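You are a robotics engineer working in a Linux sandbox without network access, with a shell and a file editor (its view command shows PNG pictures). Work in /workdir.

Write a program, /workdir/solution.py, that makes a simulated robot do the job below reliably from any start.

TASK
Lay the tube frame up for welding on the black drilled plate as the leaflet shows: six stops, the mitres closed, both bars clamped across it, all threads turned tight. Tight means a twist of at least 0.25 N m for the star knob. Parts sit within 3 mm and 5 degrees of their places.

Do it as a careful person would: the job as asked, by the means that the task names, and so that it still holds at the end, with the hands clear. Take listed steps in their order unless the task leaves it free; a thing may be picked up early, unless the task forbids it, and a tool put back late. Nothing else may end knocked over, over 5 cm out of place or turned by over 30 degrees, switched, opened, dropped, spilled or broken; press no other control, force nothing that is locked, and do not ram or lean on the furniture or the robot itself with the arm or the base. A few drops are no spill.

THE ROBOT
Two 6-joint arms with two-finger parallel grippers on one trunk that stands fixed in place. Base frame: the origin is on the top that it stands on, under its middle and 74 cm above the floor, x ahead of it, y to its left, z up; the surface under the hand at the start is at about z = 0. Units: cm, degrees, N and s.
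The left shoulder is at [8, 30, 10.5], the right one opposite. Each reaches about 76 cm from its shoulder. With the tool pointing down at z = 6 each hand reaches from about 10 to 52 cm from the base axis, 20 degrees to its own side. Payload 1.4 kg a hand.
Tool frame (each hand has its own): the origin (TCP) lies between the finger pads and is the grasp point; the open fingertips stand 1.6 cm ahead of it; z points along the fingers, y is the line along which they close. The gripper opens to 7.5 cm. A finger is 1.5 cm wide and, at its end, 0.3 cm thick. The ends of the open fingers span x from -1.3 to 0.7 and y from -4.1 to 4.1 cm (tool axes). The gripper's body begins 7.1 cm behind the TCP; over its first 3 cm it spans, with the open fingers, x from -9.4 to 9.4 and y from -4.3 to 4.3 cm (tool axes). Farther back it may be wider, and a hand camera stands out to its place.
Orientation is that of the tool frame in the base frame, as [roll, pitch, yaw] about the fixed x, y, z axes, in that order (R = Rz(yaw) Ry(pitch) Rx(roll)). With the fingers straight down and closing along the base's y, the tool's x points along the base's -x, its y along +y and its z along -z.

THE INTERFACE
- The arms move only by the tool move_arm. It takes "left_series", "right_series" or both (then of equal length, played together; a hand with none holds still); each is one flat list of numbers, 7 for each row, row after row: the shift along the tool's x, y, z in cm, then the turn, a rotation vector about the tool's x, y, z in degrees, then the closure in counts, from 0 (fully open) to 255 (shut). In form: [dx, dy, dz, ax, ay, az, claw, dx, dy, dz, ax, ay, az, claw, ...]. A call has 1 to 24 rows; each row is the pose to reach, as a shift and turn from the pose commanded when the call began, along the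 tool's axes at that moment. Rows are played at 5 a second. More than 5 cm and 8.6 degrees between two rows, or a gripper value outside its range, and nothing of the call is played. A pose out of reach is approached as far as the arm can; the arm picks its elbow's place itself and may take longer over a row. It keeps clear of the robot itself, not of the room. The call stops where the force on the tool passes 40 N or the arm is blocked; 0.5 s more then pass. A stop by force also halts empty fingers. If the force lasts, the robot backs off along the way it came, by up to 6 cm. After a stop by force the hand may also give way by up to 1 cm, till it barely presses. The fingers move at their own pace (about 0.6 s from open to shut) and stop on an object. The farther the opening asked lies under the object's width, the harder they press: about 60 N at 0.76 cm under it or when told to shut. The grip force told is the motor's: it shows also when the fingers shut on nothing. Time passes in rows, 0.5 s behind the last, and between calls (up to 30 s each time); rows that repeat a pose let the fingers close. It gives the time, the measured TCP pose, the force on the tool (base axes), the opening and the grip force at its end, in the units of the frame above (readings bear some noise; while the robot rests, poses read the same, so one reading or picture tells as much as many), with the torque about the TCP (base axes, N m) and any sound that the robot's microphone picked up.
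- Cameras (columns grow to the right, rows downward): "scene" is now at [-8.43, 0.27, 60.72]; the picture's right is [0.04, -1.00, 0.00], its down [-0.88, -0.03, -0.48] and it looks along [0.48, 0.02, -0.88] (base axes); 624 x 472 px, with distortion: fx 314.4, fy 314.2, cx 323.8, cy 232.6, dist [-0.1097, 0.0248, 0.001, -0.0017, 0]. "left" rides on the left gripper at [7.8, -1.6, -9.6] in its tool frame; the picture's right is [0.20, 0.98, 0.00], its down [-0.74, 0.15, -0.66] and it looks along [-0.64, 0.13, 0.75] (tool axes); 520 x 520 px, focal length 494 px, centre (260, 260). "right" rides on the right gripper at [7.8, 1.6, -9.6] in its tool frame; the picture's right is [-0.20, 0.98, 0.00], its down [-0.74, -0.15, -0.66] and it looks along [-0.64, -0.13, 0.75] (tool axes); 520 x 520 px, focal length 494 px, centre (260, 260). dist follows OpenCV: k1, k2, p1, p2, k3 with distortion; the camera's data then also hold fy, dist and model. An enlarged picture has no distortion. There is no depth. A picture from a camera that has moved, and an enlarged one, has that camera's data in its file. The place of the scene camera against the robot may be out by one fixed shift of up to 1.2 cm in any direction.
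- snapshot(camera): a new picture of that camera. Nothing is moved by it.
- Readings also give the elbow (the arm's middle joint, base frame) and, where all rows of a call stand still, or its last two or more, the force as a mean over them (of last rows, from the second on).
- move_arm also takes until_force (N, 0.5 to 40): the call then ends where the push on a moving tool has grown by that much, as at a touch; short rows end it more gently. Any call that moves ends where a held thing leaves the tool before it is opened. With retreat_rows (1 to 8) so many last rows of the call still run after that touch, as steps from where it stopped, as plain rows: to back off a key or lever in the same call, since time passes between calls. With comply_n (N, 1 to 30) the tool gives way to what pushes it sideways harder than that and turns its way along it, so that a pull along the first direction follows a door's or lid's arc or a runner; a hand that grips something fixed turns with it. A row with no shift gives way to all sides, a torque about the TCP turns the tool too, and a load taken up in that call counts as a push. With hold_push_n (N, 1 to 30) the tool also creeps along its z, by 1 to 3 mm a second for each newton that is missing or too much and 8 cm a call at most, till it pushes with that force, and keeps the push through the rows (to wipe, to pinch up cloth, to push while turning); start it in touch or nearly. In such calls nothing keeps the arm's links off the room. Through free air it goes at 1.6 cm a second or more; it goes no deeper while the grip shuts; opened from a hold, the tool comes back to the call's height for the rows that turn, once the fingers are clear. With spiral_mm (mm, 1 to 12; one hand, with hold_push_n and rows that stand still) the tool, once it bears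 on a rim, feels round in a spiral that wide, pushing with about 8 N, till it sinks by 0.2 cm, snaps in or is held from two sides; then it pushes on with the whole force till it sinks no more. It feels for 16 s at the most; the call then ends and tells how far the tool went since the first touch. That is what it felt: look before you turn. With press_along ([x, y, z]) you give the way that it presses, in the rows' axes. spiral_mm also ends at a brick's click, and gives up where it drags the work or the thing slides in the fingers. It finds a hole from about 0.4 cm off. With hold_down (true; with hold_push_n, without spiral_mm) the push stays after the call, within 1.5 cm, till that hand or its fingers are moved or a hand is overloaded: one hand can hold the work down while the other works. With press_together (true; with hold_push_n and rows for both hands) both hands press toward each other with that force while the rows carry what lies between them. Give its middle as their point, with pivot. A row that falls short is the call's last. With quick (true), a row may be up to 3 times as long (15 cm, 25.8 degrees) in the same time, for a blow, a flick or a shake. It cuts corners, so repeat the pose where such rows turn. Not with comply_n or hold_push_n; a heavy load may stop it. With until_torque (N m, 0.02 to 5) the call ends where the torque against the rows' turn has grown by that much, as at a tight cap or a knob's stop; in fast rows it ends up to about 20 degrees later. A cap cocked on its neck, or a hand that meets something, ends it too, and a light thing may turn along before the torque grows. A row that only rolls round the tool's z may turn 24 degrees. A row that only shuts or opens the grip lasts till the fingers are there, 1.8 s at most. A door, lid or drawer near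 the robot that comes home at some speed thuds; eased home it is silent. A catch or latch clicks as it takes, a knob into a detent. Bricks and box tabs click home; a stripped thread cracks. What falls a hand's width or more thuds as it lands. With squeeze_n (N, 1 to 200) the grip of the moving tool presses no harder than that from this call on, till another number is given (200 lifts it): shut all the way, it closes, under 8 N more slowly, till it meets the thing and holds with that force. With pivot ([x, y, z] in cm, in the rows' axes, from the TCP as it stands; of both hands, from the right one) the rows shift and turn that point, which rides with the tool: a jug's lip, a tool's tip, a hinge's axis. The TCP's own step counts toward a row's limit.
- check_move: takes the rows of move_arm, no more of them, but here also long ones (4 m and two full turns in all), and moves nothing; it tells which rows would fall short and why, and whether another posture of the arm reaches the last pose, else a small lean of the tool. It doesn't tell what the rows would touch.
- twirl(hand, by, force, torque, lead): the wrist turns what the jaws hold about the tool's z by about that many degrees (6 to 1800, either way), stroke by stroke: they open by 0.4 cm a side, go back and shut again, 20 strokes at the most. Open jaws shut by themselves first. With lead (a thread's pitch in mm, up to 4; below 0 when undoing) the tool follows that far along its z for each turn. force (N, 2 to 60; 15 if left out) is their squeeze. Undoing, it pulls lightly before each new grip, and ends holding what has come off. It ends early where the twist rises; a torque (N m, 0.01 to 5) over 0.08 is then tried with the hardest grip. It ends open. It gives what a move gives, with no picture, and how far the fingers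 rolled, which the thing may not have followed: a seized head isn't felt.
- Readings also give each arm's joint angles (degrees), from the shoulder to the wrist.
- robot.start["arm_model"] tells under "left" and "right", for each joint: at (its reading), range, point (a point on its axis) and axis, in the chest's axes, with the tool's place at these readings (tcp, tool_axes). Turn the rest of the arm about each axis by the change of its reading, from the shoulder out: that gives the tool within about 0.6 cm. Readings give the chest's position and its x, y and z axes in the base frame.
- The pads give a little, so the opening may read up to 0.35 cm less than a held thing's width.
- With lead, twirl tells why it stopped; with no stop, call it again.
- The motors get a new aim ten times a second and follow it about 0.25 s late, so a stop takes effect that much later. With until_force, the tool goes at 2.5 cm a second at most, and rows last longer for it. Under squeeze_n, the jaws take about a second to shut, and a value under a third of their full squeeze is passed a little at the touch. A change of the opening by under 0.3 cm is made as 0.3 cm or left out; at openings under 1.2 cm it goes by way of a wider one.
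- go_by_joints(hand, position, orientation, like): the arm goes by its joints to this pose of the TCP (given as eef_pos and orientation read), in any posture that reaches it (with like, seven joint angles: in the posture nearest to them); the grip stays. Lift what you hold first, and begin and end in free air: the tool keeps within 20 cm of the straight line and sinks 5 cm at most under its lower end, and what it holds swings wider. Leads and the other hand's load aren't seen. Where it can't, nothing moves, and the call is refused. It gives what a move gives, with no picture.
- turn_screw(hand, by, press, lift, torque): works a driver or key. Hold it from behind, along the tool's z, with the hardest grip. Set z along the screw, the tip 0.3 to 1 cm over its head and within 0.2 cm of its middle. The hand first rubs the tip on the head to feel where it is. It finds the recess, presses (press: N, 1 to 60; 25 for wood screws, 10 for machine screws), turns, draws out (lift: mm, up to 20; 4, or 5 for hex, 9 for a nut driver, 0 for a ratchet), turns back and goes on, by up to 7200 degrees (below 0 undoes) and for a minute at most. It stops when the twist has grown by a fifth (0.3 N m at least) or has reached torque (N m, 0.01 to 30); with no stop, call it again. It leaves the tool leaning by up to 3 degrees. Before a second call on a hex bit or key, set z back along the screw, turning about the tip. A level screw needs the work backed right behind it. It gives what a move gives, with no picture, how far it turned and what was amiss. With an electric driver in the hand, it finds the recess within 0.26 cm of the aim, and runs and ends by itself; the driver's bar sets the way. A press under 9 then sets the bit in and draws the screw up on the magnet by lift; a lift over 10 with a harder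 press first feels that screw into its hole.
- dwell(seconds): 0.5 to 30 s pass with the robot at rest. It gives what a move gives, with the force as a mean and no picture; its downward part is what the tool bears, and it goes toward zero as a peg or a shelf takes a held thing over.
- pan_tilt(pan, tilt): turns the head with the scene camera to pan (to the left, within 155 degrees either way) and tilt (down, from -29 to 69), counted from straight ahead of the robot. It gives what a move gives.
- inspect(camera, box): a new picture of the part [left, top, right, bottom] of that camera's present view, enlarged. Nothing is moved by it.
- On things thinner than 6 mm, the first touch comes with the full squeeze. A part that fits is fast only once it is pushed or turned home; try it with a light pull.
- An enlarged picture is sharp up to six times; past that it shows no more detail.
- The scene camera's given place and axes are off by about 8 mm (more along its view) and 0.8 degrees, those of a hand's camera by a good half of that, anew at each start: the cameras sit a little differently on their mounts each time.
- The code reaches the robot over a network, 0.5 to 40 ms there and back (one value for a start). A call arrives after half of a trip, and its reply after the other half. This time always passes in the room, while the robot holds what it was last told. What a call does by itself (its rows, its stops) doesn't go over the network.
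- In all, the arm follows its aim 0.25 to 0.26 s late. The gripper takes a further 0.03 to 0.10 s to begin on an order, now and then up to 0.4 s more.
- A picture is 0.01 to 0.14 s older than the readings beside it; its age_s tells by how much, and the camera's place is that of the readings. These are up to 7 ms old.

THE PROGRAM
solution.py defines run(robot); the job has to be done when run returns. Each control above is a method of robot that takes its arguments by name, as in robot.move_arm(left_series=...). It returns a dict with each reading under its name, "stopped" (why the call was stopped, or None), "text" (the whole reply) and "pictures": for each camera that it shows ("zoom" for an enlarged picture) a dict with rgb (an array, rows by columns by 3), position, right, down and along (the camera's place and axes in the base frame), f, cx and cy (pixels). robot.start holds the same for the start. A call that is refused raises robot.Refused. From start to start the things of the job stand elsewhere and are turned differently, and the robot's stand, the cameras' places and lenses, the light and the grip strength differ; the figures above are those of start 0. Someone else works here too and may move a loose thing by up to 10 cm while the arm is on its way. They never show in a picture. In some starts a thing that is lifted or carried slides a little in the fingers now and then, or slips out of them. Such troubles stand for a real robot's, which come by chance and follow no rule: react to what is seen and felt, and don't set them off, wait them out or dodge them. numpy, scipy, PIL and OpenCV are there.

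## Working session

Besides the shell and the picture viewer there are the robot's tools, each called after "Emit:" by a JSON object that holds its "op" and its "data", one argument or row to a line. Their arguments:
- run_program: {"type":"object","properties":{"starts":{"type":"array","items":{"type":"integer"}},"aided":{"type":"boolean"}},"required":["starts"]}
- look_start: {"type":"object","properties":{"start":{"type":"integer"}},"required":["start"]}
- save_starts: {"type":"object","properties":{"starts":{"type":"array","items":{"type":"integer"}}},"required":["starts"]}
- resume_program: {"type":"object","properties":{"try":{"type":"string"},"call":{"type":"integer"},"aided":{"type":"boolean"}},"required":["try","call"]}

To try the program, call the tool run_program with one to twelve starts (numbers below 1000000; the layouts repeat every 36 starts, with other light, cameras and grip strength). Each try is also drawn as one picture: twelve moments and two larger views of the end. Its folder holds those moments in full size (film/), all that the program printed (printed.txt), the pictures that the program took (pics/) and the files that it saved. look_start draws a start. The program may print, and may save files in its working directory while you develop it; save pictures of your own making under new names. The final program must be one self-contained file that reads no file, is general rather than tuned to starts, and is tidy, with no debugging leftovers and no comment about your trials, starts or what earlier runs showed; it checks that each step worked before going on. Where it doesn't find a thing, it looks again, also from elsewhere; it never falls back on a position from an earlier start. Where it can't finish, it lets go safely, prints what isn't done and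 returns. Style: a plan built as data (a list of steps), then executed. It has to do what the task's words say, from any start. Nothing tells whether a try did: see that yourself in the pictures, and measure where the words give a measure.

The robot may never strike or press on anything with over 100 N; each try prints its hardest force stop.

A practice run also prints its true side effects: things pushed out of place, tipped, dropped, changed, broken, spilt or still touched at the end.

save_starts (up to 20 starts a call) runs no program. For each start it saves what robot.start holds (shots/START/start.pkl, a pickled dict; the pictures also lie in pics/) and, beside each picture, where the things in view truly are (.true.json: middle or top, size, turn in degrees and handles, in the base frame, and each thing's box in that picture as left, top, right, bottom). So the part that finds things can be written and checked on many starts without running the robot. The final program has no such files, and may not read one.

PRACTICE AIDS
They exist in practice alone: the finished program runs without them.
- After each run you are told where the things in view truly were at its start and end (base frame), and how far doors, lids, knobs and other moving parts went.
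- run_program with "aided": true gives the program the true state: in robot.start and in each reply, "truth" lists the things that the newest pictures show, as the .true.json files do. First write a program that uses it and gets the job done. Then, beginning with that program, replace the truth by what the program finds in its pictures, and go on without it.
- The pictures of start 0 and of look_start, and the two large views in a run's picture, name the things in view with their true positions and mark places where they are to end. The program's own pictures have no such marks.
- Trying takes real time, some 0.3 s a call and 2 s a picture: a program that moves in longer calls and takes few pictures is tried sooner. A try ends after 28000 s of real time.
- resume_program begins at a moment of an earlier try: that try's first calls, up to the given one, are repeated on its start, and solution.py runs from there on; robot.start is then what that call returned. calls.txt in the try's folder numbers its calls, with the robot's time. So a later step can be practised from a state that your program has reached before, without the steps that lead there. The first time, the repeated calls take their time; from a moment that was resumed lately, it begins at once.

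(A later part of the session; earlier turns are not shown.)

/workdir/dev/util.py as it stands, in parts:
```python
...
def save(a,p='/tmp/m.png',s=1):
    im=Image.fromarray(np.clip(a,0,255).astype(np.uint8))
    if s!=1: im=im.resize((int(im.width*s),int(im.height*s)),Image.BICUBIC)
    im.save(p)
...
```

```bash
cd /workdir/runs; awk '{print $4}' 056_start311/calls.txt | sort | uniq -c; awk '$2>150 && $2<480' 056_start311/calls.txt | awk '{printf "%s:%s:%s ", $1,$2,$4; if(NF>4) printf "[%s %s %s] ", $5,$6,$7} END{print ""}' | cut -c1-6000; cd ../dev; wc -l parts/*; cat parts/f_arm*
```

```text
     20 check_move
     10 go_by_joints
    174 inspect
    563 move_arm
    127 snapshot
63:150.1:snapshot 64:155.9:move_arm 65:156.7:move_arm 66:156.7:snapshot 67:160.1:move_arm 68:160.1:snapshot 69:165.9:move_arm 70:166.7:move_arm 71:166.7:snapshot 72:170.8:move_arm 73:170.8:snapshot 74:174.6:move_arm 75:174.6:snapshot 76:177.9:move_arm 77:177.9:snapshot 78:183.9:move_arm 79:184.8:move_arm 80:184.8:snapshot 81:188.3:move_arm 82:188.3:snapshot 83:200.1:move_arm 84:202.7:move_arm 85:202.7:snapshot 86:202.8:check_move 87:203.7:move_arm 88:207.0:move_arm 89:207.1:snapshot 90:209.1:move_arm 91:210.8:move_arm 92:214.4:move_arm 93:214.4:snapshot 94:217.0:move_arm 95:217.0:snapshot 96:219.6:move_arm 97:219.6:snapshot 98:223.0:move_arm 99:224.3:move_arm 100:225.2:move_arm 101:226.8:move_arm 102:229.1:move_arm 103:229.1:snapshot 104:242.2:move_arm 105:243.9:move_arm 106:249.2:move_arm 107:250.9:move_arm 108:252.5:move_arm 109:257.9:move_arm 110:263.2:move_arm 111:267.1:move_arm 112:267.1:snapshot 113:267.2:check_move 114:268.0:move_arm 115:270.9:move_arm 116:270.9:snapshot 117:272.7:move_arm 118:274.4:move_arm 119:276.4:move_arm 120:276.4:snapshot 121:279.0:move_arm 122:279.0:snapshot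 123:282.7:move_arm 124:284.0:move_arm 125:284.9:move_arm 126:286.4:move_arm 127:288.8:move_arm 128:288.8:snapshot 129:297.2:move_arm 130:301.6:move_arm 131:301.6:snapshot 132:301.6:check_move 133:302.6:move_arm 134:305.9:move_arm 135:305.9:snapshot 136:307.1:move_arm 137:310.5:move_arm 138:310.5:snapshot 139:312.7:move_arm 140:314.6:move_arm 141:315.7:move_arm 142:320.2:move_arm 143:320.2:snapshot 144:323.2:move_arm 145:323.2:snapshot 146:326.8:move_arm 147:328.1:move_arm 148:329.1:move_arm 149:330.6:move_arm 150:332.9:move_arm 151:332.9:snapshot 152:343.9:move_arm 153:348.9:move_arm 154:350.4:move_arm 155:357.1:move_arm 156:359.8:move_arm 157:360.8:move_arm 158:361.7:move_arm 159:367.1:move_arm 160:369.9:move_arm 161:369.9:inspect 162:369.9:inspect 163:370.0:inspect 164:370.0:inspect 165:370.0:inspect 166:370.0:inspect 167:370.1:inspect 168:370.1:inspect 169:370.1:inspect 170:370.1:inspect 171:370.1:inspect 172:370.2:inspect 173:371.5:inspect 174:371.6:inspect 175:371.6:inspect 176:403.2:move_arm 177:409.3:move_arm 178:414.0:move_arm 179:417.7:move_arm 180:417.7:snapshot 181:417.8:check_move 182:418.8:move_arm 183:421.9:move_arm 184:421.9:snapshot 185:423.7:move_arm 186:425.4:move_arm 187:426.4:move_arm 188:430.2:move_arm 189:430.2:snapshot 190:432.5:move_arm 191:432.5:snapshot 192:435.9:move_arm 193:437.2:move_arm 194:438.1:move_arm 195:439.7:move_arm 196:442.0:move_arm 197:442.0:snapshot 198:452.3:move_arm 199:456.7:move_arm 200:458.0:move_arm 201:464.9:move_arm 202:468.6:move_arm 203:472.9:move_arm 204:472.9:snapshot 205:473.0:check_move 206:473.8:move_arm 207:476.8:move_arm 208:476.8:snapshot 209:478.6:move_arm 
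   294 parts/a_geom.py
   151 parts/b_view.py
   130 parts/c_plate.py
   233 parts/d_shapes.py
   197 parts/e_find.py
   127 parts/e_stray.py
   350 parts/f_arm.py
   257 parts/g_room.py
   449 parts/h_grips.py
   574 parts/i_skills.py
   264 parts/j_plan.py
  3026 total


# ---------------------------------------------------------------- an arm
# The readings come from the motors. Where the tool truly is follows from them by a model with these errors: the
# foot's pose (6), the joints' zeros (6), the camera's seat (6), the joints' give under load (6) and their play (6).

ERROR_SPREAD = np.array([1.2, 1.2, 1, 0.7, 0.7, 1, 0.01, 0.7, 0.9, 2, 2, 2.5, 0.3, 0.3, 0.6, 0.35, 0.35, 0.35,
                         0.01, 0.03, 0.06, 0.1, 0.15, 0.01, 0.04, 0.02, 0.02, 0.02, 0.03, 0.03])
GIVE = np.array([0, 0.06, 0.18, 0.3, 0.5, 0])
PLAY = np.array([0.13, 0.03, 0.02, 0.02, 0.05, 0.05])
FRICTION = np.array([0.17, 0.65, 0.5, 0.42, 0.35, 0.33])
SOFTNESS = np.array([0.72, 0.72, 0.72, 5.7, 5.7, 5.7])
NO_LOAD = np.zeros(6)
RUN_UP = 1.2
SHORT = "fell short"
PARKED = np.array([146.0, 40.0, 30.0, 60.0, 0.0, 0.0])
CAMERA_AXES = np.array([(0.2025, 0.979, 0), (-0.738, 0.153, -0.657), (-0.6435, 0.133, 0.754)]).T
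HAND_BALLS = np.array([(-1, 3.8, -5.3, 2.6), (-1, 0, -5.3, 2.6), (-1, -3.8, -5.3, 2.6), (-5.6, 3.8, -7.8, 2.5),
                       (-5.6, -3.8, -7.8, 2.5), (4.9, -1.9, -10.8, 2.0), (7.4, -1.6, -11.3, 2.2), (0, 0, 0.5, 0.3)])
LINK_BALLS = [np.array([(2.6, 0, 2.7, 4.9), (1.6, 0, 6.8, 4.8), (2.5, 0, 10, 4.2)]),
              np.array([(2.7, 0, 3.4, 3.0), (1.3, 0, 8.1, 2.5), (1.1, 0, 11.8, 3.0), (0.5, 0, 16, 3.5), (0, 0, 21, 4.0)])]
LINK_SKINS = [skin_of(corners, 2.5) for corners in LINK_SLABS]
LINK_SKINS[1] = LINK_SKINS[1][LINK_SKINS[1][:, 2] > 12]


class Setback(Exception):
    """A step has not worked out this time."""


class Barred(Setback):
    """The hand cannot go on as it was meant to, but nothing has been disturbed."""


def camera_seat(side):
    mirror = np.array([1, SIDES[side], 1])
    axes = CAMERA_AXES * mirror[:, None] * (SIDES[side], 1, 1)
    return pose((7.8, -1.6, -9.6) * mirror, Rotation.from_matrix(axes).as_matrix())


@lru_cache(None)
def hand_skin(opening, spacing):
    slabs = hand_slabs(opening)
    return np.vstack([skin_of(corners, spacing if k < 2 else 2.0) for k, corners in enumerate(slabs)])


def carried(frames, points):
    """The points as each of the frames carries them."""
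    return points @ np.swapaxes(frames[..., :3, :3], -1, -2) + frames[..., None, :3, 3]


class Arm:
    """Moves one arm by poses in the plate's frame; held is the part in its fingers, placed in the tool frame."""

    def __init__(self, robot, side, base):
        self.robot, self.side, self.base = robot, side, base
        self.errors, self.certainty = np.zeros(len(ERROR_SPREAD)), np.diag(ERROR_SPREAD ** -2.0)
        self.sightings, self.misfits = [], []
        self.way, self.trim, self.push = np.zeros(6), np.zeros(6), np.zeros(3)
        self.held, self.claw, self.aim, self.adrift, self.other = None, 0, None, False, None
        self.note(robot.start)

    def note(self, reply):
        """Takes the joint angles that agree best with a reply's rounded angles and its pose."""
        self.reply, sign = reply, SIDES[self.side]
        self.opening = reply[self.side + "_opening"]
        pan, shoulder, _, elbow, wrist, swing, roll = reply[self.side + "_joint angles"]
        told = np.array([-sign * pan, shoulder, elbow, wrist, sign * (swing - 90), sign * roll])
        rotation = Rotation.from_euler("xyz", reply[self.side + "_orientation"], degrees=True).as_matrix()
        back = inverse(pose(reply[self.side + "_eef_pos"], rotation))
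        misses = step_of(back @ forward(self.side, told + np.eye(7, 6, -1) * 0.01)) / np.repeat([0.012, 0.045], 3)
        slope = (misses[1:] - misses[0]).T / 0.01
        self.q = told - np.linalg.solve(slope.T @ slope + np.eye(6) / 0.035 ** 2, slope.T @ misses[0])
        return reply

    @property
    def load(self):
        """The held part's middle, and its weight together with what the room pushes back."""
        centre, mass = (self.held.middle, self.held.kind.mass) if self.held else (0 * Z, 0.0)
        return np.append(centre, mass * GRAVITY - self.push @ self.base[:3, :3])

    @property
    def posture(self):
        """The readings without the play that the joints have taken up."""
        return self.q - (PLAY + self.errors[24:]) * self.way

    def foot(self, errors):
        return self.base @ nudge_about(pose(arm_foot(self.side)), errors)

    def bend(self, q, way, load, errors):
        """What the joints truly stand beyond their readings."""
        return errors[6:12] + (GIVE + errors[18:24]) * joint_loads(self.side, q, load) - (PLAY + errors[24:]) * way

    def true_links(self, q):
        return [self.foot(self.errors) @ frame
                for frame in links(self.side, q + self.bend(q, self.way, self.load, self.errors))]

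    def camera_at(self, q, way, load, errors):
        tool = self.foot(errors) @ forward(self.side, q + self.bend(q, way, load, errors))
        return tool @ camera_seat(self.side) @ nudge(errors[12:18])

    @property
    def tool(self):
        return self.true_links(self.q)[-1]

    @property
    def camera(self):
        return self.camera_at(self.q, self.way, self.load, self.errors)

    def joints_at(self, tools):
        """The postures at which the tool stands in these poses."""
        true = joints_for(self.side, inverse(self.foot(self.errors)) @ tools)
        return true - self.bend(true - self.errors[6:12], 0, self.load, self.errors)

    def joints_near(self, tools, room=0.5, leans=(2, -2, 4, -4, 7, -7, 10, -10, 14, -14)):
        """The same, but where the reach ends the tool leans about its TCP, by the first angle that leaves that room."""
        postures = self.joints_at(tools)
        axes = np.cross(unit((tools[:, :3, 3] - apply(self.base, arm_foot(self.side))) * (1, 1, 0)), Z)
        for lean in leans:
            short = np.flatnonzero(joint_room(postures) < room)
            if len(short):
                leaned = tools[short]
                leaned[:, :3, :3] = Rotation.from_rotvec(axes[short] * math.radians(lean)).as_matrix() @ leaned[:, :3, :3]
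                leaned = self.joints_at(leaned)
                better = joint_room(leaned) >= room
                postures[short[better]] = leaned[better]
        return postures

    @property
    def parked(self):
        return PARKED * (SIDES[self.side], 1, 1, 1, 1, 1)

    @property
    def is_parked(self):
        return np.abs(self.q - self.parked).max() < 4

    def solids(self, q=None):
        frames = self.true_links(self.q if q is None else q)
        pieces = [(frames[-1], corners) for corners in hand_slabs(self.opening)] + list(zip(frames, LINK_SLABS))
        return [moved(solid(corners), frame) for frame, corners in pieces]

    def look(self, screens):
        view = View(self.robot.snapshot(camera=self.side)["pictures"][self.side])
        view.frame = self.camera
        view.screens = screens + self.solids()[:2]
        return view

    def learn(self, view, anchor):
        """Fits the errors anew, with one more view whose camera has been found from the plate's holes."""
        doubt = inverse(view.certainty)[:6, :6] + np.diag(np.repeat([0.03, 0.07], 3) ** 2)
        self.sightings.append((self.q, self.way, self.load, pose(anchor), view.frame, np.linalg.cholesky(inverse(doubt)).T))
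        q, way, load, pivot, frame, weight = (np.array(column) for column in zip(*self.sightings))
        back, ahead = inverse(pivot), inverse(frame) @ pivot

        def residual(errors):
            return np.einsum("nij,nj->ni", weight, step_of(back @ self.camera_at(q, way, load, errors) @ ahead)).ravel()

        for scale in (30, 5, 1) if len(q) < 12 else (1,):
            self.errors, self.certainty = solve(residual, self.errors, ERROR_SPREAD * scale ** 0.5, scale, 4)
        self.misfits = np.linalg.norm(residual(self.errors).reshape(-1, 6), axis=1)

    # ------------------------------------------------------------ moving

    def rejoin(self):
        """Makes the commanded pose known, which a call that ended by itself leaves open."""
        self.aim = forward(self.side, self.q)
        angles = Rotation.from_matrix(self.aim[:3, :3]).as_euler("xyz", degrees=True)
        try:
            self.note(self.robot.go_by_joints(hand=self.side, position=self.aim[:3, 3].tolist(), orientation=angles.tolist(),
                                              like=list(self.reply[self.side + "_joint angles"])))
            self.adrift = False
        except self.robot.Refused:
            self.adrift = True

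    def send(self, steps, **options):
        """Plays rows that are counted from the commanded pose; gives why they were cut short, if they were.

        An arm that sags far counts as blocked too, but then the reply names nothing that it is on.
        """
        rows = np.column_stack([np.reshape(steps, (-1, 6)), np.full(len(steps), self.claw)])
        before = self.q
        reply = self.note(self.robot.move_arm(**{self.side + "_series": rows.ravel().tolist()}, **options))
        stopped = SHORT if re.search("out of reach|was blocked;", reply["text"]) else reply["stopped"]
        if stopped:
            self.aim = None
            self.other.aim = None if reply["stopped"] else self.other.aim
            self.way = np.where(np.abs(self.q - before) > 0.1, np.sign(self.q - before), self.way)
        elif self.aim is not None:
            self.aim = self.aim @ nudge(rows[-1])
        return stopped

    def play(self, orders, retries=2, **options):
        """Commands these joint angles in turn; says whether it came to their end, which only until_torque may prevent.

        Where a row falls a little short, it goes on with the next.
        """
        if self.aim is None:
            self.rejoin()
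        orders = np.vstack([joints_for(self.side, self.aim), np.clip(orders, JOINT_LOW - 1.5, JOINT_HIGH + 1.5)])
        tools = forward(self.side, orders)
        steps = np.linalg.norm(step_of(inverse(tools[:-1]) @ tools[1:]).reshape(-1, 2, 3), axis=2)
        counts = (steps / (4.4, 7.8) / (3 if options.get("quick") else 1)).max(1).astype(int) + 1
        orders = np.vstack([np.linspace(start, end, count + 1)[1:] for start, end, count in zip(orders, orders[1:], counts)])
        tools, played = forward(self.side, orders[:24]), 24
        stopped = self.send(step_of(inverse(self.aim) @ tools), **options)
        if stopped == SHORT:
            misses = np.linalg.norm((tools - forward(self.side, self.q))[:, :3, 3], axis=1)
            row = re.search(r"(?:can:|stopped in) row (\d+)|$", self.reply["text"])[1]
            played = 24 if misses[-1] < 1.8 else int(row or len(tools))
            if misses[-1] >= 1.8 and (misses[played - 1] > 2.5 or not retries):
                raise Barred(f"the {self.side} hand cannot get to a pose on its way")
        elif stopped and "torque" in stopped and "until_torque" in options:
            return False
        elif stopped:
            raise Setback(f"the {self.side} arm was stopped: {stopped}")
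        return len(orders) <= played or self.play(orders[played:], max(retries - bool(stopped), 0), **options)

    def follow(self, path, **options):
        """Takes the joints along a path of postures, each led by its friction, its play and its sag under the load."""
        path, ways, last = np.array(path), [], self.posture
        for q in path:
            moving = np.abs(q - last) > 0.1
            self.way, last = np.where(moving, np.sign(q - last), self.way), np.where(moving, q, last)
            ways.append(self.way)
        sag = SOFTNESS * torques_of(links(self.side, path), 6, self.load[:3], self.load[3:])
        return self.play(path + self.trim - sag + (FRICTION + PLAY + self.errors[24:]) * ways, **options)

    def swing(self, goal):
        """Goes straight by the joints."""
        if self.adrift:
            self.rejoin()
        self.trim = np.zeros(6)
        fine = forward(self.side, np.linspace(self.q, goal, 41))
        steps = step_of(inverse(fine[:-1]) @ fine[1:]) / np.repeat([3.2, 6.5], 3)
        count = math.ceil(40 * np.linalg.norm(steps.reshape(-1, 3), axis=1).max())
        self.follow(np.linspace(self.posture, goal, max(count, 1) + 1)[1:])

    def line(self, poses, stride):
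        """Postures along straight lines from the first of the poses through the others."""
        tools = []
        for start, goal in zip(poses, poses[1:]):
            distance, angle = gap(start, goal)
            count = max(1, math.ceil(distance / stride), math.ceil(angle / 5))
            tools += [between(start, goal, (k + 1) / count) for k in range(count)]
        path = self.joints_near(np.array(tools))
        if joint_room(path).min() < -1:
            raise Setback(f"a pose is out of the {self.side} arm's reach")
        return path

    def slide(self, goal, stride=1.0):
        self.follow(self.line([self.tool, goal], stride))

    def stroke(self, mark, up=Z, onward=(), stride=0.4):
        """Comes down through the pose mark, and on through others, with every joint under way so that none sticks."""
        start = shifted(mark, RUN_UP * up)
        before, run_up = self.line([self.tool, start], 1.5), self.line([start, mark], 0.3)
        way = np.where(np.abs(run_up[-1] - run_up[-2]) > 0.03, np.sign(run_up[-1] - run_up[-2]), 1)
        aside = -way * np.maximum(0, 0.9 - way * (run_up[-1] - before[-1]))
        self.follow([*before + aside * np.linspace(0, 1, len(before) + 1)[1:, None], before[-1] + aside,
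                     *run_up + aside * np.linspace(1, 0, len(run_up) + 1)[1:, None],
                     *(self.line([mark, *onward], stride) if onward else [])])

    def allows(self, path):
        """Whether the robot's guard against meeting itself lets the arm go to the end of a path."""
        if self.aim is None:
            self.rejoin()
        rows = np.column_stack([step_of(inverse(self.aim) @ forward(self.side, path)), np.full(len(path), self.claw)])
        return "would meet" not in self.robot.check_move(**{self.side + "_series": rows.ravel().tolist()})["text"]

    def take_up(self, goal):
        """Notes by how much the joints have missed a pose in free air, for the next moves at this place."""
        self.trim += np.clip(0.7 * (self.joints_near(goal[None])[0] - self.posture), -0.8, 0.8)

    def relax(self):
        """Tells the joints to be where they are, so that the hand presses on nothing."""
        self.push = np.zeros(3)
        self.play([self.q] * 2)

    def set_fingers(self, opening, rows=4, **options):
        self.claw = round(255 * (1 - opening / FULL_OPENING))
        self.send(np.zeros((rows, 6)), **options)

    # ------------------------------------------------------------ finding a way

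    def own_room(self, path):
        """For each posture, how far the hand and its load are from where the arm would meet itself."""
        frames, balls = links(self.side, path), HAND_BALLS * (1, SIDES[self.side], 1, 1)
        if self.held:
            balls = np.vstack([balls, np.insert(apply(self.held.frame, self.held.kind.skin), 3, 1.0, 1)])
        hand = carried(frames[-1], balls[:, :3])[:, :, None]
        return np.min([(np.linalg.norm(hand - carried(frame, own[:, :3])[:, None], axis=3) - balls[:, 3:] - own[:, 3]).min((1, 2))
                       for frame, own in zip(frames, LINK_BALLS)], 0)

    def clearances(self, path, solids, opening=None):
        """For each posture, its distance from each of the solids and, last, from the arm itself."""
        if len(path) > 60:
            return in_batches(lambda postures: self.clearances(postures, solids, opening), path, 60)
        frames = self.true_links(path)
        skin = hand_skin(round(opening or self.opening, 1), 1.2)
        if self.held:
            skin = np.vstack([skin, apply(self.held.frame, self.held.kind.skin)])
        points = np.concatenate([carried(frames[-1], skin)] + [carried(frames[k], LINK_SKINS[k]) for k in (1, 2, 3)], 1)
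        return np.stack([distance_to([planes], points).min(1) for planes in solids] + [self.own_room(path) - 1.0], 1)

    def find_way(self, goal, solids, margin, count):
        """Postures that lead to the goal, if so many random ones yield a way; at either end the margin may narrow."""
        ends = np.array([self.q, goal])
        room, tools = self.clearances(ends, solids), forward(self.side, ends)

        def free(path):
            steps = step_of(inverse(tools)[:, None] @ forward(self.side, path))
            away = np.linalg.norm(steps[..., :3], axis=2) + 0.1 * np.linalg.norm(steps[..., 3:], axis=2)
            needed = np.minimum(margin, (room[:, None] - 0.3 + 0.12 * away[..., None]).min(0))
            return (self.clearances(path, solids) > needed).all(1)

        def passable(first, second):
            count = 3 + int(np.abs((second - first) * JOINT_WEIGHTS).sum() / 3)
            path = np.linspace(first, second, count)[1:-1]
            return free(path[::4]).all() and free(path).all()

        if passable(*ends):
            return [goal]
        dice = np.random.default_rng(count)
        nodes = np.vstack([ends + (0, -rise, -rise * fold, 0, 0, 0) for rise in (8, 18, 32) for fold in (-0.7, 0, 0.7)]
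                          + [(pan, *posture, 0, roll) for pan in ends[:, 0] for roll in ends[:, 5] for posture in TUCKS]
                          + [ends[0] + dice.random((count, 6)) * (goal - self.q) + dice.normal(0, 1, (count, 6)) * SCATTER])
        nodes = nodes[joint_room(nodes) > 0]
        nodes = np.vstack([ends, nodes[free(nodes)]])
        lengths = np.linalg.norm((nodes[:, None] - nodes) * JOINT_WEIGHTS, axis=2) + 6
        lengths[0, 1] = lengths[1, 0] = np.inf
        checked = set()
        for _ in range(2 * count):
            total, before = dijkstra(lengths, indices=1, return_predecessors=True)
            if np.isinf(total[0]):
                break
            route = [0]
            while route[-1] != 1:
                route.append(before[route[-1]])
            for a, b in zip(route, route[1:]):
                if (a, b) not in checked and not passable(nodes[a], nodes[b]):
                    lengths[a, b] = lengths[b, a] = np.inf
                    break
                checked.add((a, b))
            else:
                return list(nodes[route[1:]])
        return []


JOINT_WEIGHTS = np.array([1, 1, 0.8, 0.5, 0.5, 0.3])
SCATTER = np.array([15, 22, 22, 22, 15, 25])
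TUCKS = [(-20, 105, 60), (-40, 110, 70), (-10, 75, 70), (10, 55, 70), (-30, 70, 80), (-45, 130, 80), (0, 40, 60)]
```

```bash
cd /workdir/runs; python3 - <<'E'
from PIL import Image
import glob
ims=[]
for s in (292,296,303,311,313,316,317,319,320,323):
    fs=sorted(glob.glob(f'056_start{s}/pics/*zoom*.png')) or sorted(glob.glob(f'056_start{s}/pics/*.png'))
    print(s,len(fs),fs[-3:])
E
grep -n "under the" ../dev/parts/*.py; grep -n "def tighten" -A48 ../dev/parts/i_skills.py
```

```text
292 104 ['056_start292/pics/753_zoom.png', '056_start292/pics/754_zoom.png', '056_start292/pics/755_zoom.png']
296 97 ['056_start296/pics/784_zoom.png', '056_start296/pics/785_zoom.png', '056_start296/pics/786_zoom.png']
303 111 ['056_start303/pics/819_zoom.png', '056_start303/pics/820_zoom.png', '056_start303/pics/821_zoom.png']
311 174 ['056_start311/pics/943_zoom.png', '056_start311/pics/944_zoom.png', '056_start311/pics/945_zoom.png']
313 148 ['056_start313/pics/919_zoom.png', '056_start313/pics/920_zoom.png', '056_start313/pics/921_zoom.png']
316 136 ['056_start316/pics/914_zoom.png', '056_start316/pics/915_zoom.png', '056_start316/pics/916_zoom.png']
317 155 ['056_start317/pics/871_zoom.png', '056_start317/pics/872_zoom.png', '056_start317/pics/873_zoom.png']
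319 143 ['056_start319/pics/901_zoom.png', '056_start319/pics/902_zoom.png', '056_start319/pics/903_zoom.png']
320 94 ['056_start320/pics/732_zoom.png', '056_start320/pics/733_zoom.png', '056_start320/pics/734_zoom.png']
323 122 ['056_start323/pics/871_zoom.png', '056_start323/pics/872_zoom.png', '056_start323/pics/873_zoom.png']
../dev/parts/c_plate.py:3:# Plate frame: origin on the table under the plate's middle, y along its long side.
../dev/parts/e_find.py:188:    """The plates under the arms, and the head's foot and mast."""
../dev/parts/f_arm.py:218:        """Takes the joints along a path of postures, each led by its friction, its play and its sag under the load."""
../dev/parts/h_grips.py:36:    """How far the lowest corner of a leaning finger lies under the TCP."""
../dev/parts/i_skills.py:329:        raise Setback(f"something lies under the {arm.held.kind.name}")
544:def tighten(bench, number):
545-    """Winds a started knob down, stroke by stroke, till it is tight."""
546-    knob = bench.placed[KNOB, number]
547-    strokes = {arm: winding_stroke(bench, arm, STUDS[number]) for arm in bench.arms.values()}
548-    arm = max(strokes, key=lambda arm: (len(strokes[arm][1]), -norm(apply(bench.base, arm_foot(arm.side))[:2] - STUDS[number])))
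549-    (tool, path), stiff = strokes[arm], False
550-    if len(path) < 5:
551-        raise Setback("no hand has room to turn the star knob")
552-    bench.use(arm)
553-    arm.set_fingers(WINDING_OPENING)
554-    hover(bench, arm, tool, (HOVER,))
555-    bench.sight_plate(arm)
556-    arm.stroke(shifted(tool, 2.0 * Z), Z, [tool])
557-    path = winding_path(arm, tool, tool[:3, 3])[:len(path)]
558-    for _ in range(math.ceil(10 * 360 / WINDING_STEP / len(path))):
559-        arm.set_fingers(0.0, 3)
560-        check_grip(arm, centred(knob, arm.tool))
561-        if stiff and holds_twist(arm, path):
562-            bench.tight.add(number)
563-            break
564-        stiff = not stiff and not arm.follow(path[1:], until_torque=WINDING_TORQUE)
565-        trace("wind", len(path), stiff, arm.tool[:3, 3], arm.reply[arm.side + "_moment"][2])
566-        arm.set_fingers(WINDING_OPENING, 2)
567-        arm.follow(path[:np.abs(path - arm.q).sum(1).argmin() + 1:3][::-1], quick=True)
568-    arm.relax()
569-    arm.set_fingers(WINDING_OPENING)
570-    rise(arm, 6.0, 0.7)
571-    if number not in bench.tight:
572-        bench.loose.append(bench.placed.pop((KNOB, number)))
573-        raise Setback("the star knob turns without getting tight")
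574-    knob.frame = SLOTS[KNOB][number]
```

View /workdir/runs/056_start316/film.png

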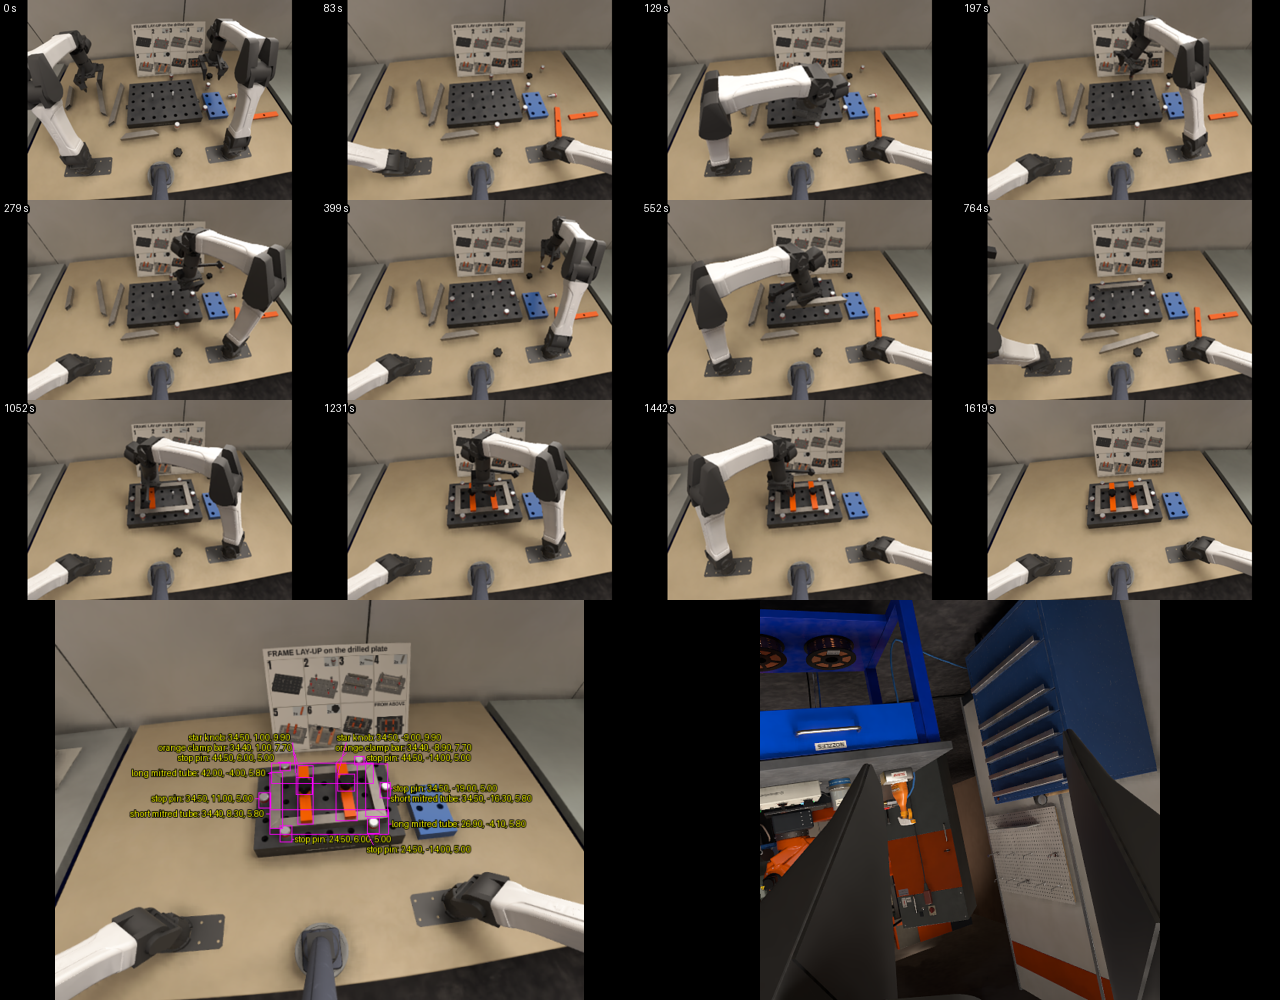

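```bash
cd /workdir/runs; sed -n 235,400p ../dev/parts/i_skills.py; awk '$2>500 && $2<900' 056_start316/calls.txt | awk '{printf "%s:%s:%s ", $1,$2,substr($4,1,4)} END{print ""}' | cut -c1-5000; ls 056_start316/pics | grep -v zoom | grep png | awk -F_ '$1>200 && $1<460' | tr '\n' ' '
```

```text
def aim_at(bench, arm, slot):
    """Looks at the plate and the held part, and gives the tool pose that has the part in the slot."""
    view = bench.sight_plate(arm)
    trace("holes", view.certainty is not None, step_of(inverse(arm.camera) @ view.frame))
    part = inspect_load(bench, arm, view)
    return motion(part.kind, part.frame, slot) @ arm.tool


def height_over(arm, goal):
    return arm.tool[2, 3] - goal[2, 3]


def off(slot, along=0.0, inward=0.0, height=0.0, dip=0.0):
    """The motion that takes a part out of its slot by so much, its +x end dipped by so many degrees."""
    return nudge_about(slot, np.array([along, inward, height, 0, dip, 0]))


def approach(bench, arm, slot, route):
    """Takes the held part along a route of offsets from its slot, once its aim holds at the first of them."""
    goal = aim_at(bench, arm, slot)
    up = (route[0] - route[1]) @ slot[:, 3]
    up = up[:3] / up[2]
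    for _ in range(3):
        arm.stroke(route[0] @ goal, up)
        arm.take_up(route[0] @ goal)
        goal = aim_at(bench, arm, slot)
        miss = (arm.tool - route[0] @ goal)[:3, 3]
        trace("aim", miss, arm.trim)
        if norm(miss * (1, 1, 0.6)) < 0.2:
            break
    arm.stroke(route[0] @ goal, up, [offset @ goal for offset in route[1:]], 0.25)
    trace("enter", (arm.tool - route[-1] @ goal)[:3, 3], arm.reply[arm.side + "_force"])
    return goal


def circle(arm, middle, radii):
    """Goes once round a pose, level, at radii that grow from the first to the second."""
    steps = ring(1, 0, 12) * np.linspace(*radii, 12)[:, None]
    arm.follow(arm.joints_at(np.array([shifted(middle, step) for step in steps])))


def press(arm, goal, way, most):
    """Pushes ever harder toward a pose, till the tool is there or the push has grown to most."""
    for force in np.arange(0, most + 0.1, 0.3):
        arm.push = force * way
        arm.follow(arm.joints_at(goal[None]))
        trace("push", force, (arm.tool - goal)[:3, 3], step_of(inverse(goal) @ arm.tool)[3:])
        if (arm.tool - goal)[:3, 3] @ way > -0.03:
            break


def touch_down(arm, goal):
    """Lowers the held part till it bears on what is under it, with a wiggle where it binds; a pin drops the last of it."""
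    for _ in range(3):
        arm.slide(shifted(goal, -0.3 * Z), 0.4)
        trace("down", (arm.tool - goal)[:3, 3], arm.reply[arm.side + "_force"])
        if height_over(arm, goal) < 0.35:
            return
        circle(arm, shifted(goal, -0.7 * Z), (0.3, 0.5))
    if arm.held.kind is not PIN or height_over(arm, goal) > 1.2:
        raise Setback(f"the {arm.held.kind.name} sticks on its way down")


def feel_in(bench, arm, slot, level):
    """Lowers the held part into or onto a round mate that it meets at that height, spiralling on the rim if need be."""
    for attempt in range(4):
        inside = off(slot, height=level - 1.2)
        goal = approach(bench, arm, slot, [off(slot, height=level + 0.4), inside])
        rim = min(height_over(arm, goal), level + 0.2)
        radii = np.linspace(0.1, 0.7 + 0.1 * attempt, 7)
        for span in zip(radii, radii[1:]):
            if height_over(arm, goal) < level - 0.65 or height_over(arm, goal) < rim - 0.3:
                return touch_down(arm, goal)
            circle(arm, shifted(goal, (rim - 0.55) * Z), span)
            trace("feel", (arm.tool - goal)[:3, 3], arm.reply[arm.side + "_force"])
        rise(arm, 1.5)
    raise Setback(f"the {arm.held.kind.name} does not go into its place")


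def settle(bench, arm, slot, goal, within):
    """Sets the held beam down over again till its miss along, across and in heading is within these."""
    bias, level = np.zeros(6), np.array([1, 1, 0, 0, 0, 1])
    for _ in range(6):
        aim = nudge_about(slot, bias) @ goal
        arm.stroke(off(slot, height=0.1) @ aim, Z, [off(slot, height=-0.25) @ aim], 0.3)
        goal = aim_at(bench, arm, slot)
        miss = step_of(inverse(slot) @ arm.tool @ inverse(goal) @ slot)
        trace("settle", miss)
        if (np.abs(miss[level > 0]) < within).all():
            break
        bias -= 0.6 * miss * level
    if height_over(arm, goal) > 0.5:
        raise Setback(f"something lies under the {arm.held.kind.name}")


def work_in(arm, slot, goal):
    """Slides the held short tube to a pose with a dying sway, by which it finds the middle between two mitres.

    It lies between them already, so a pose far along from there is not believed.
    """
    along = (goal - arm.tool)[:3, 3] @ slot[:3, 0]
    goal, bias = off(slot, -along * (abs(along) > 0.5)) @ goal, np.zeros(2)
    for sway in np.linspace(0.25, 0.0, 7):
        arm.follow(arm.joints_near(np.array([off(slot, bias[0] + sway * way, bias[1], -0.1) @ goal for way in (1, 1, -1, -1, 0)])))
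        miss = ((goal - arm.tool)[:3, 3] @ slot[:3, :3])[:2]
        trace("work", miss, bias)
        if norm(miss) < 0.05:
            break
        bias = np.clip(bias + np.clip(miss * (0.4, 0.9), -0.15, 0.15), -0.45, (0.45, 0.65))


def put_by(bench, carry):
    """Sets a part down on the table, where it rights itself if it hangs askew."""
    arm = carry.arm
    goal = aim_at(bench, arm, carry.slot)
    if gap(goal, carry.release)[1] > 12:
        goal = carry.release
    arm.stroke(shifted(goal, 2.5 * Z), Z, [shifted(goal, -0.3 * Z)])
    if height_over(arm, goal) > 0.6:
        arm.slide(shifted(goal, -1.2 * Z), 0.3)


def seat_stop(bench, carry):
    feel_in(bench, carry.arm, carry.slot, PIN_SHANK)


def lay_long_tube(bench, carry):
    arm, slot = carry.arm, carry.slot
    inside = off(slot, inward=0.2, height=STOP_HEIGHT - 1.2)
    goal = approach(bench, arm, slot, [off(slot, inward=0.35, height=STOP_HEIGHT + 0.4), inside])
    if height_over(arm, inside @ goal) > 0.7:
        raise Setback("the long tube does not go down between the stops")
    true_long_tube(bench, arm, slot, goal)


def true_long_tube(bench, arm, slot, goal):
    """Midway between the plate's ends, and out against the stops."""
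    outward = off(slot, inward=-0.13)
    settle(bench, arm, outward @ slot, outward @ goal, (0.08, 0.07, 0.6))


def lay_short_tube(bench, carry):
    """Against its stop with one end dipped, along to that mitre, the other end down, and in till the mitres close."""
    arm, slot = carry.arm, carry.slot
    rooms = {end: joint_room(arm.joints_at(off(slot, height=3.5, dip=DIP * end) @ carry.release)) for end in (-1, 1)}
    end = max(rooms, key=rooms.get)
    route = [off(slot, along * end, inward, height, DIP * end)
             for along, inward, height in ((-0.5, 0.3, 3.7), (-0.5, 0.15, 2.85), (-0.4, -0.35, 2.55), (0.35, -0.35, 2.5))]
    for force in (0.6, 2.4, 4.2):
        goal = approach(bench, arm, slot, route)
        press(arm, off(slot, 0.45 * end, -0.35, 2.5, DIP * end) @ goal, end * slot[:3, 0], force)
        arm.push = np.minimum(1, 0.6 / (norm(arm.push) + 1e-6)) * arm.push
        arm.follow(arm.line([route[-1] @ goal, *(off(slot, 0.45 * end, -0.35, height) @ goal for height in (1.4, 0.5))], 0.3))
        arm.push = np.zeros(3)
        trace("level", (arm.tool - goal)[:3, 3], step_of(inverse(goal) @ arm.tool)[3:], arm.reply[arm.side + "_force"])
        if height_over(arm, goal) < 1.25:
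            break
        rise(arm, 2.5)
    else:
        raise Setback("the short tube does not go down between its stop and the mitres")
    touch_down(arm, off(slot, inward=-0.1) @ goal)
    work_in(arm, slot, off(slot, inward=0.16) @ aim_at(bench, arm, slot))


233:500.5:move 234:500.5:snap 235:501.6:move 236:504.3:move 237:504.4:snap 238:506.2:move 239:507.9:move 240:510.4:move 241:513.1:move 242:513.2:snap 243:513.5:insp 244:513.5:insp 245:516.6:move 246:516.7:snap 247:516.9:insp 248:517.0:insp 249:520.4:move 250:520.4:snap 251:520.7:insp 252:520.8:insp 253:523.9:move 254:523.9:snap 255:524.2:insp 256:524.2:insp 257:528.8:move 258:531.1:move 259:531.2:snap 260:531.5:insp 261:531.5:insp 262:534.9:move 263:535.0:snap 264:535.3:insp 265:535.3:insp 266:539.2:move 267:539.3:snap 268:539.6:insp 269:539.6:insp 270:542.0:move 271:542.0:snap 272:542.3:insp 273:542.4:insp 274:545.9:move 275:546.0:snap 276:546.3:insp 277:546.3:insp 278:548.9:move 279:549.0:snap 280:549.2:insp 281:549.3:insp 282:550.5:move 283:552.0:move 284:553.0:move 285:554.1:move 286:554.1:snap 287:554.5:insp 288:554.6:insp 289:557.0:move 290:557.0:snap 291:557.3:insp 292:557.4:insp 293:559.8:move 294:559.9:snap 295:560.2:insp 296:560.2:insp 297:563.9:move 298:566.2:move 299:566.3:snap 300:566.6:insp 301:566.6:insp 302:569.4:move 303:569.4:snap 304:569.7:insp 305:569.8:insp 306:572.6:move 307:572.6:snap 308:573.0:insp 309:573.1:insp 310:575.9:move 311:576.0:snap 312:576.4:insp 313:576.4:insp 314:577.6:move 315:579.2:move 316:580.1:move 317:584.5:move 318:586.1:move 319:586.1:snap 320:586.5:insp 321:586.5:insp 322:590.1:move 323:591.0:move 324:592.4:move 325:594.8:move 326:601.3:move 327:606.6:move 328:611.2:move 329:612.7:move 330:617.6:move 331:622.9:move 332:626.9:move 333:626.9:snap 334:633.3:move 335:638.3:move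 336:643.4:move 337:645.0:move 338:650.8:move 339:652.9:move 340:657.6:move 341:657.6:snap 342:657.8:chec 343:658.8:move 344:661.7:move 345:661.8:snap 346:663.6:move 347:665.4:move 348:668.9:move 349:669.8:move 350:669.9:snap 351:670.1:insp 352:670.2:insp 353:672.5:move 354:672.6:snap 355:673.0:insp 356:673.0:insp 357:675.4:move 358:675.5:snap 359:675.8:insp 360:675.9:insp 361:679.5:move 362:681.6:move 363:681.7:snap 364:682.0:insp 365:682.1:insp 366:683.3:move 367:684.6:move 368:687.0:move 369:687.0:snap 370:687.3:insp 371:687.4:insp 372:692.4:move 373:692.5:snap 374:701.7:move 375:701.8:snap 376:711.7:move 377:717.0:move 378:717.1:snap 379:725.0:move 380:730.4:move 381:731.5:move 382:731.5:snap 383:742.9:move 384:742.9:snap 385:752.8:move 386:752.8:snap 387:764.4:move 388:765.6:move 389:771.0:move 390:774.7:move 391:776.3:move 392:779.8:move 393:785.4:move 394:790.4:move 395:790.4:snap 396:790.5:chec 397:791.3:move 398:794.3:move 399:794.3:snap 400:796.2:move 401:797.9:move 402:799.6:move 403:801.0:move 404:801.0:snap 405:801.3:insp 406:801.4:insp 407:803.8:move 408:803.8:snap 409:804.1:insp 410:804.2:insp 411:807.8:move 412:810.1:move 413:810.2:snap 414:810.5:insp 415:810.6:insp 416:813.0:move 417:813.0:snap 418:813.4:insp 419:813.5:insp 420:816.1:move 421:816.2:snap 422:816.4:insp 423:816.5:insp 424:817.7:move 425:819.2:move 426:821.6:move 427:821.6:snap 428:822.0:insp 429:822.1:insp 430:828.7:move 431:832.3:move 432:837.0:move 433:838.6:move 434:841.5:move 435:846.9:move 436:847.6:move 437:850.8:move 438:850.8:snap 439:851.0:chec 440:851.9:move 441:854.9:move 442:854.9:snap 443:856.8:move 444:858.5:move 445:862.1:move 446:862.2:snap 447:862.5:insp 448:864.8:move 449:864.9:snap 450:865.2:insp 451:869.5:move 452:870.3:move 453:871.1:move 454:871.8:move 455:874.2:move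 456:875.4:move 457:875.4:snap 458:875.8:insp 459:877.4:move 460:879.0:move 461:880.5:move 462:882.1:move 463:883.7:move 464:885.2:move 465:886.2:move 466:888.1:move 467:890.5:move 468:890.5:snap 469:890.9:insp 470:899.8:move 
206_right.png 210_right.png 215_right.png 217_right.png 219_right.png 226_right.png 230_right.png 234_right.png 241_right.png 243_right.png 245_right.png 247_right.png 254_right.png 264_left.png 268_left.png 271_left.png 276_left.png 280_left.png 284_left.png 289_left.png 294_left.png 298_left.png 302_left.png 306_left.png 310_left.png 314_left.png 322_left.png 326_left.png 330_left.png 335_left.png 339_left.png 343_left.png 347_left.png 356_left.png 371_right.png 380_left.png 384_left.png 389_left.png 393_left.png 397_left.png 402_left.png 409_left.png 413_left.png 415_left.png 418_left.png 423_left.png 425_left.png 427_left.png 437_right.png 441_right.png 446_right.png 450_right.png 456_right.png 
```

```bash
cd /workdir/runs; python3 - <<'E'
from PIL import Image, ImageDraw
import glob,os
fs=[f for f in sorted(glob.glob('056_start316/pics/*.png')) if 264<=int(os.path.basename(f)[:3])<=356 and 'zoom' not in f]
W=5
im=Image.new('RGB',(W*320,((len(fs)+W-1)//W)*320))
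for k,f in enumerate(fs):
    t=Image.open(f).convert('RGB').resize((320,320)); ImageDraw.Draw(t).text((4,4),os.path.basename(f),fill=(255,255,0))
    im.paste(t,((k%W)*320,(k//W)*320))
im.save('/tmp/m316.png'); print(im.size)
E
```

```text
(1600, 1600)
```

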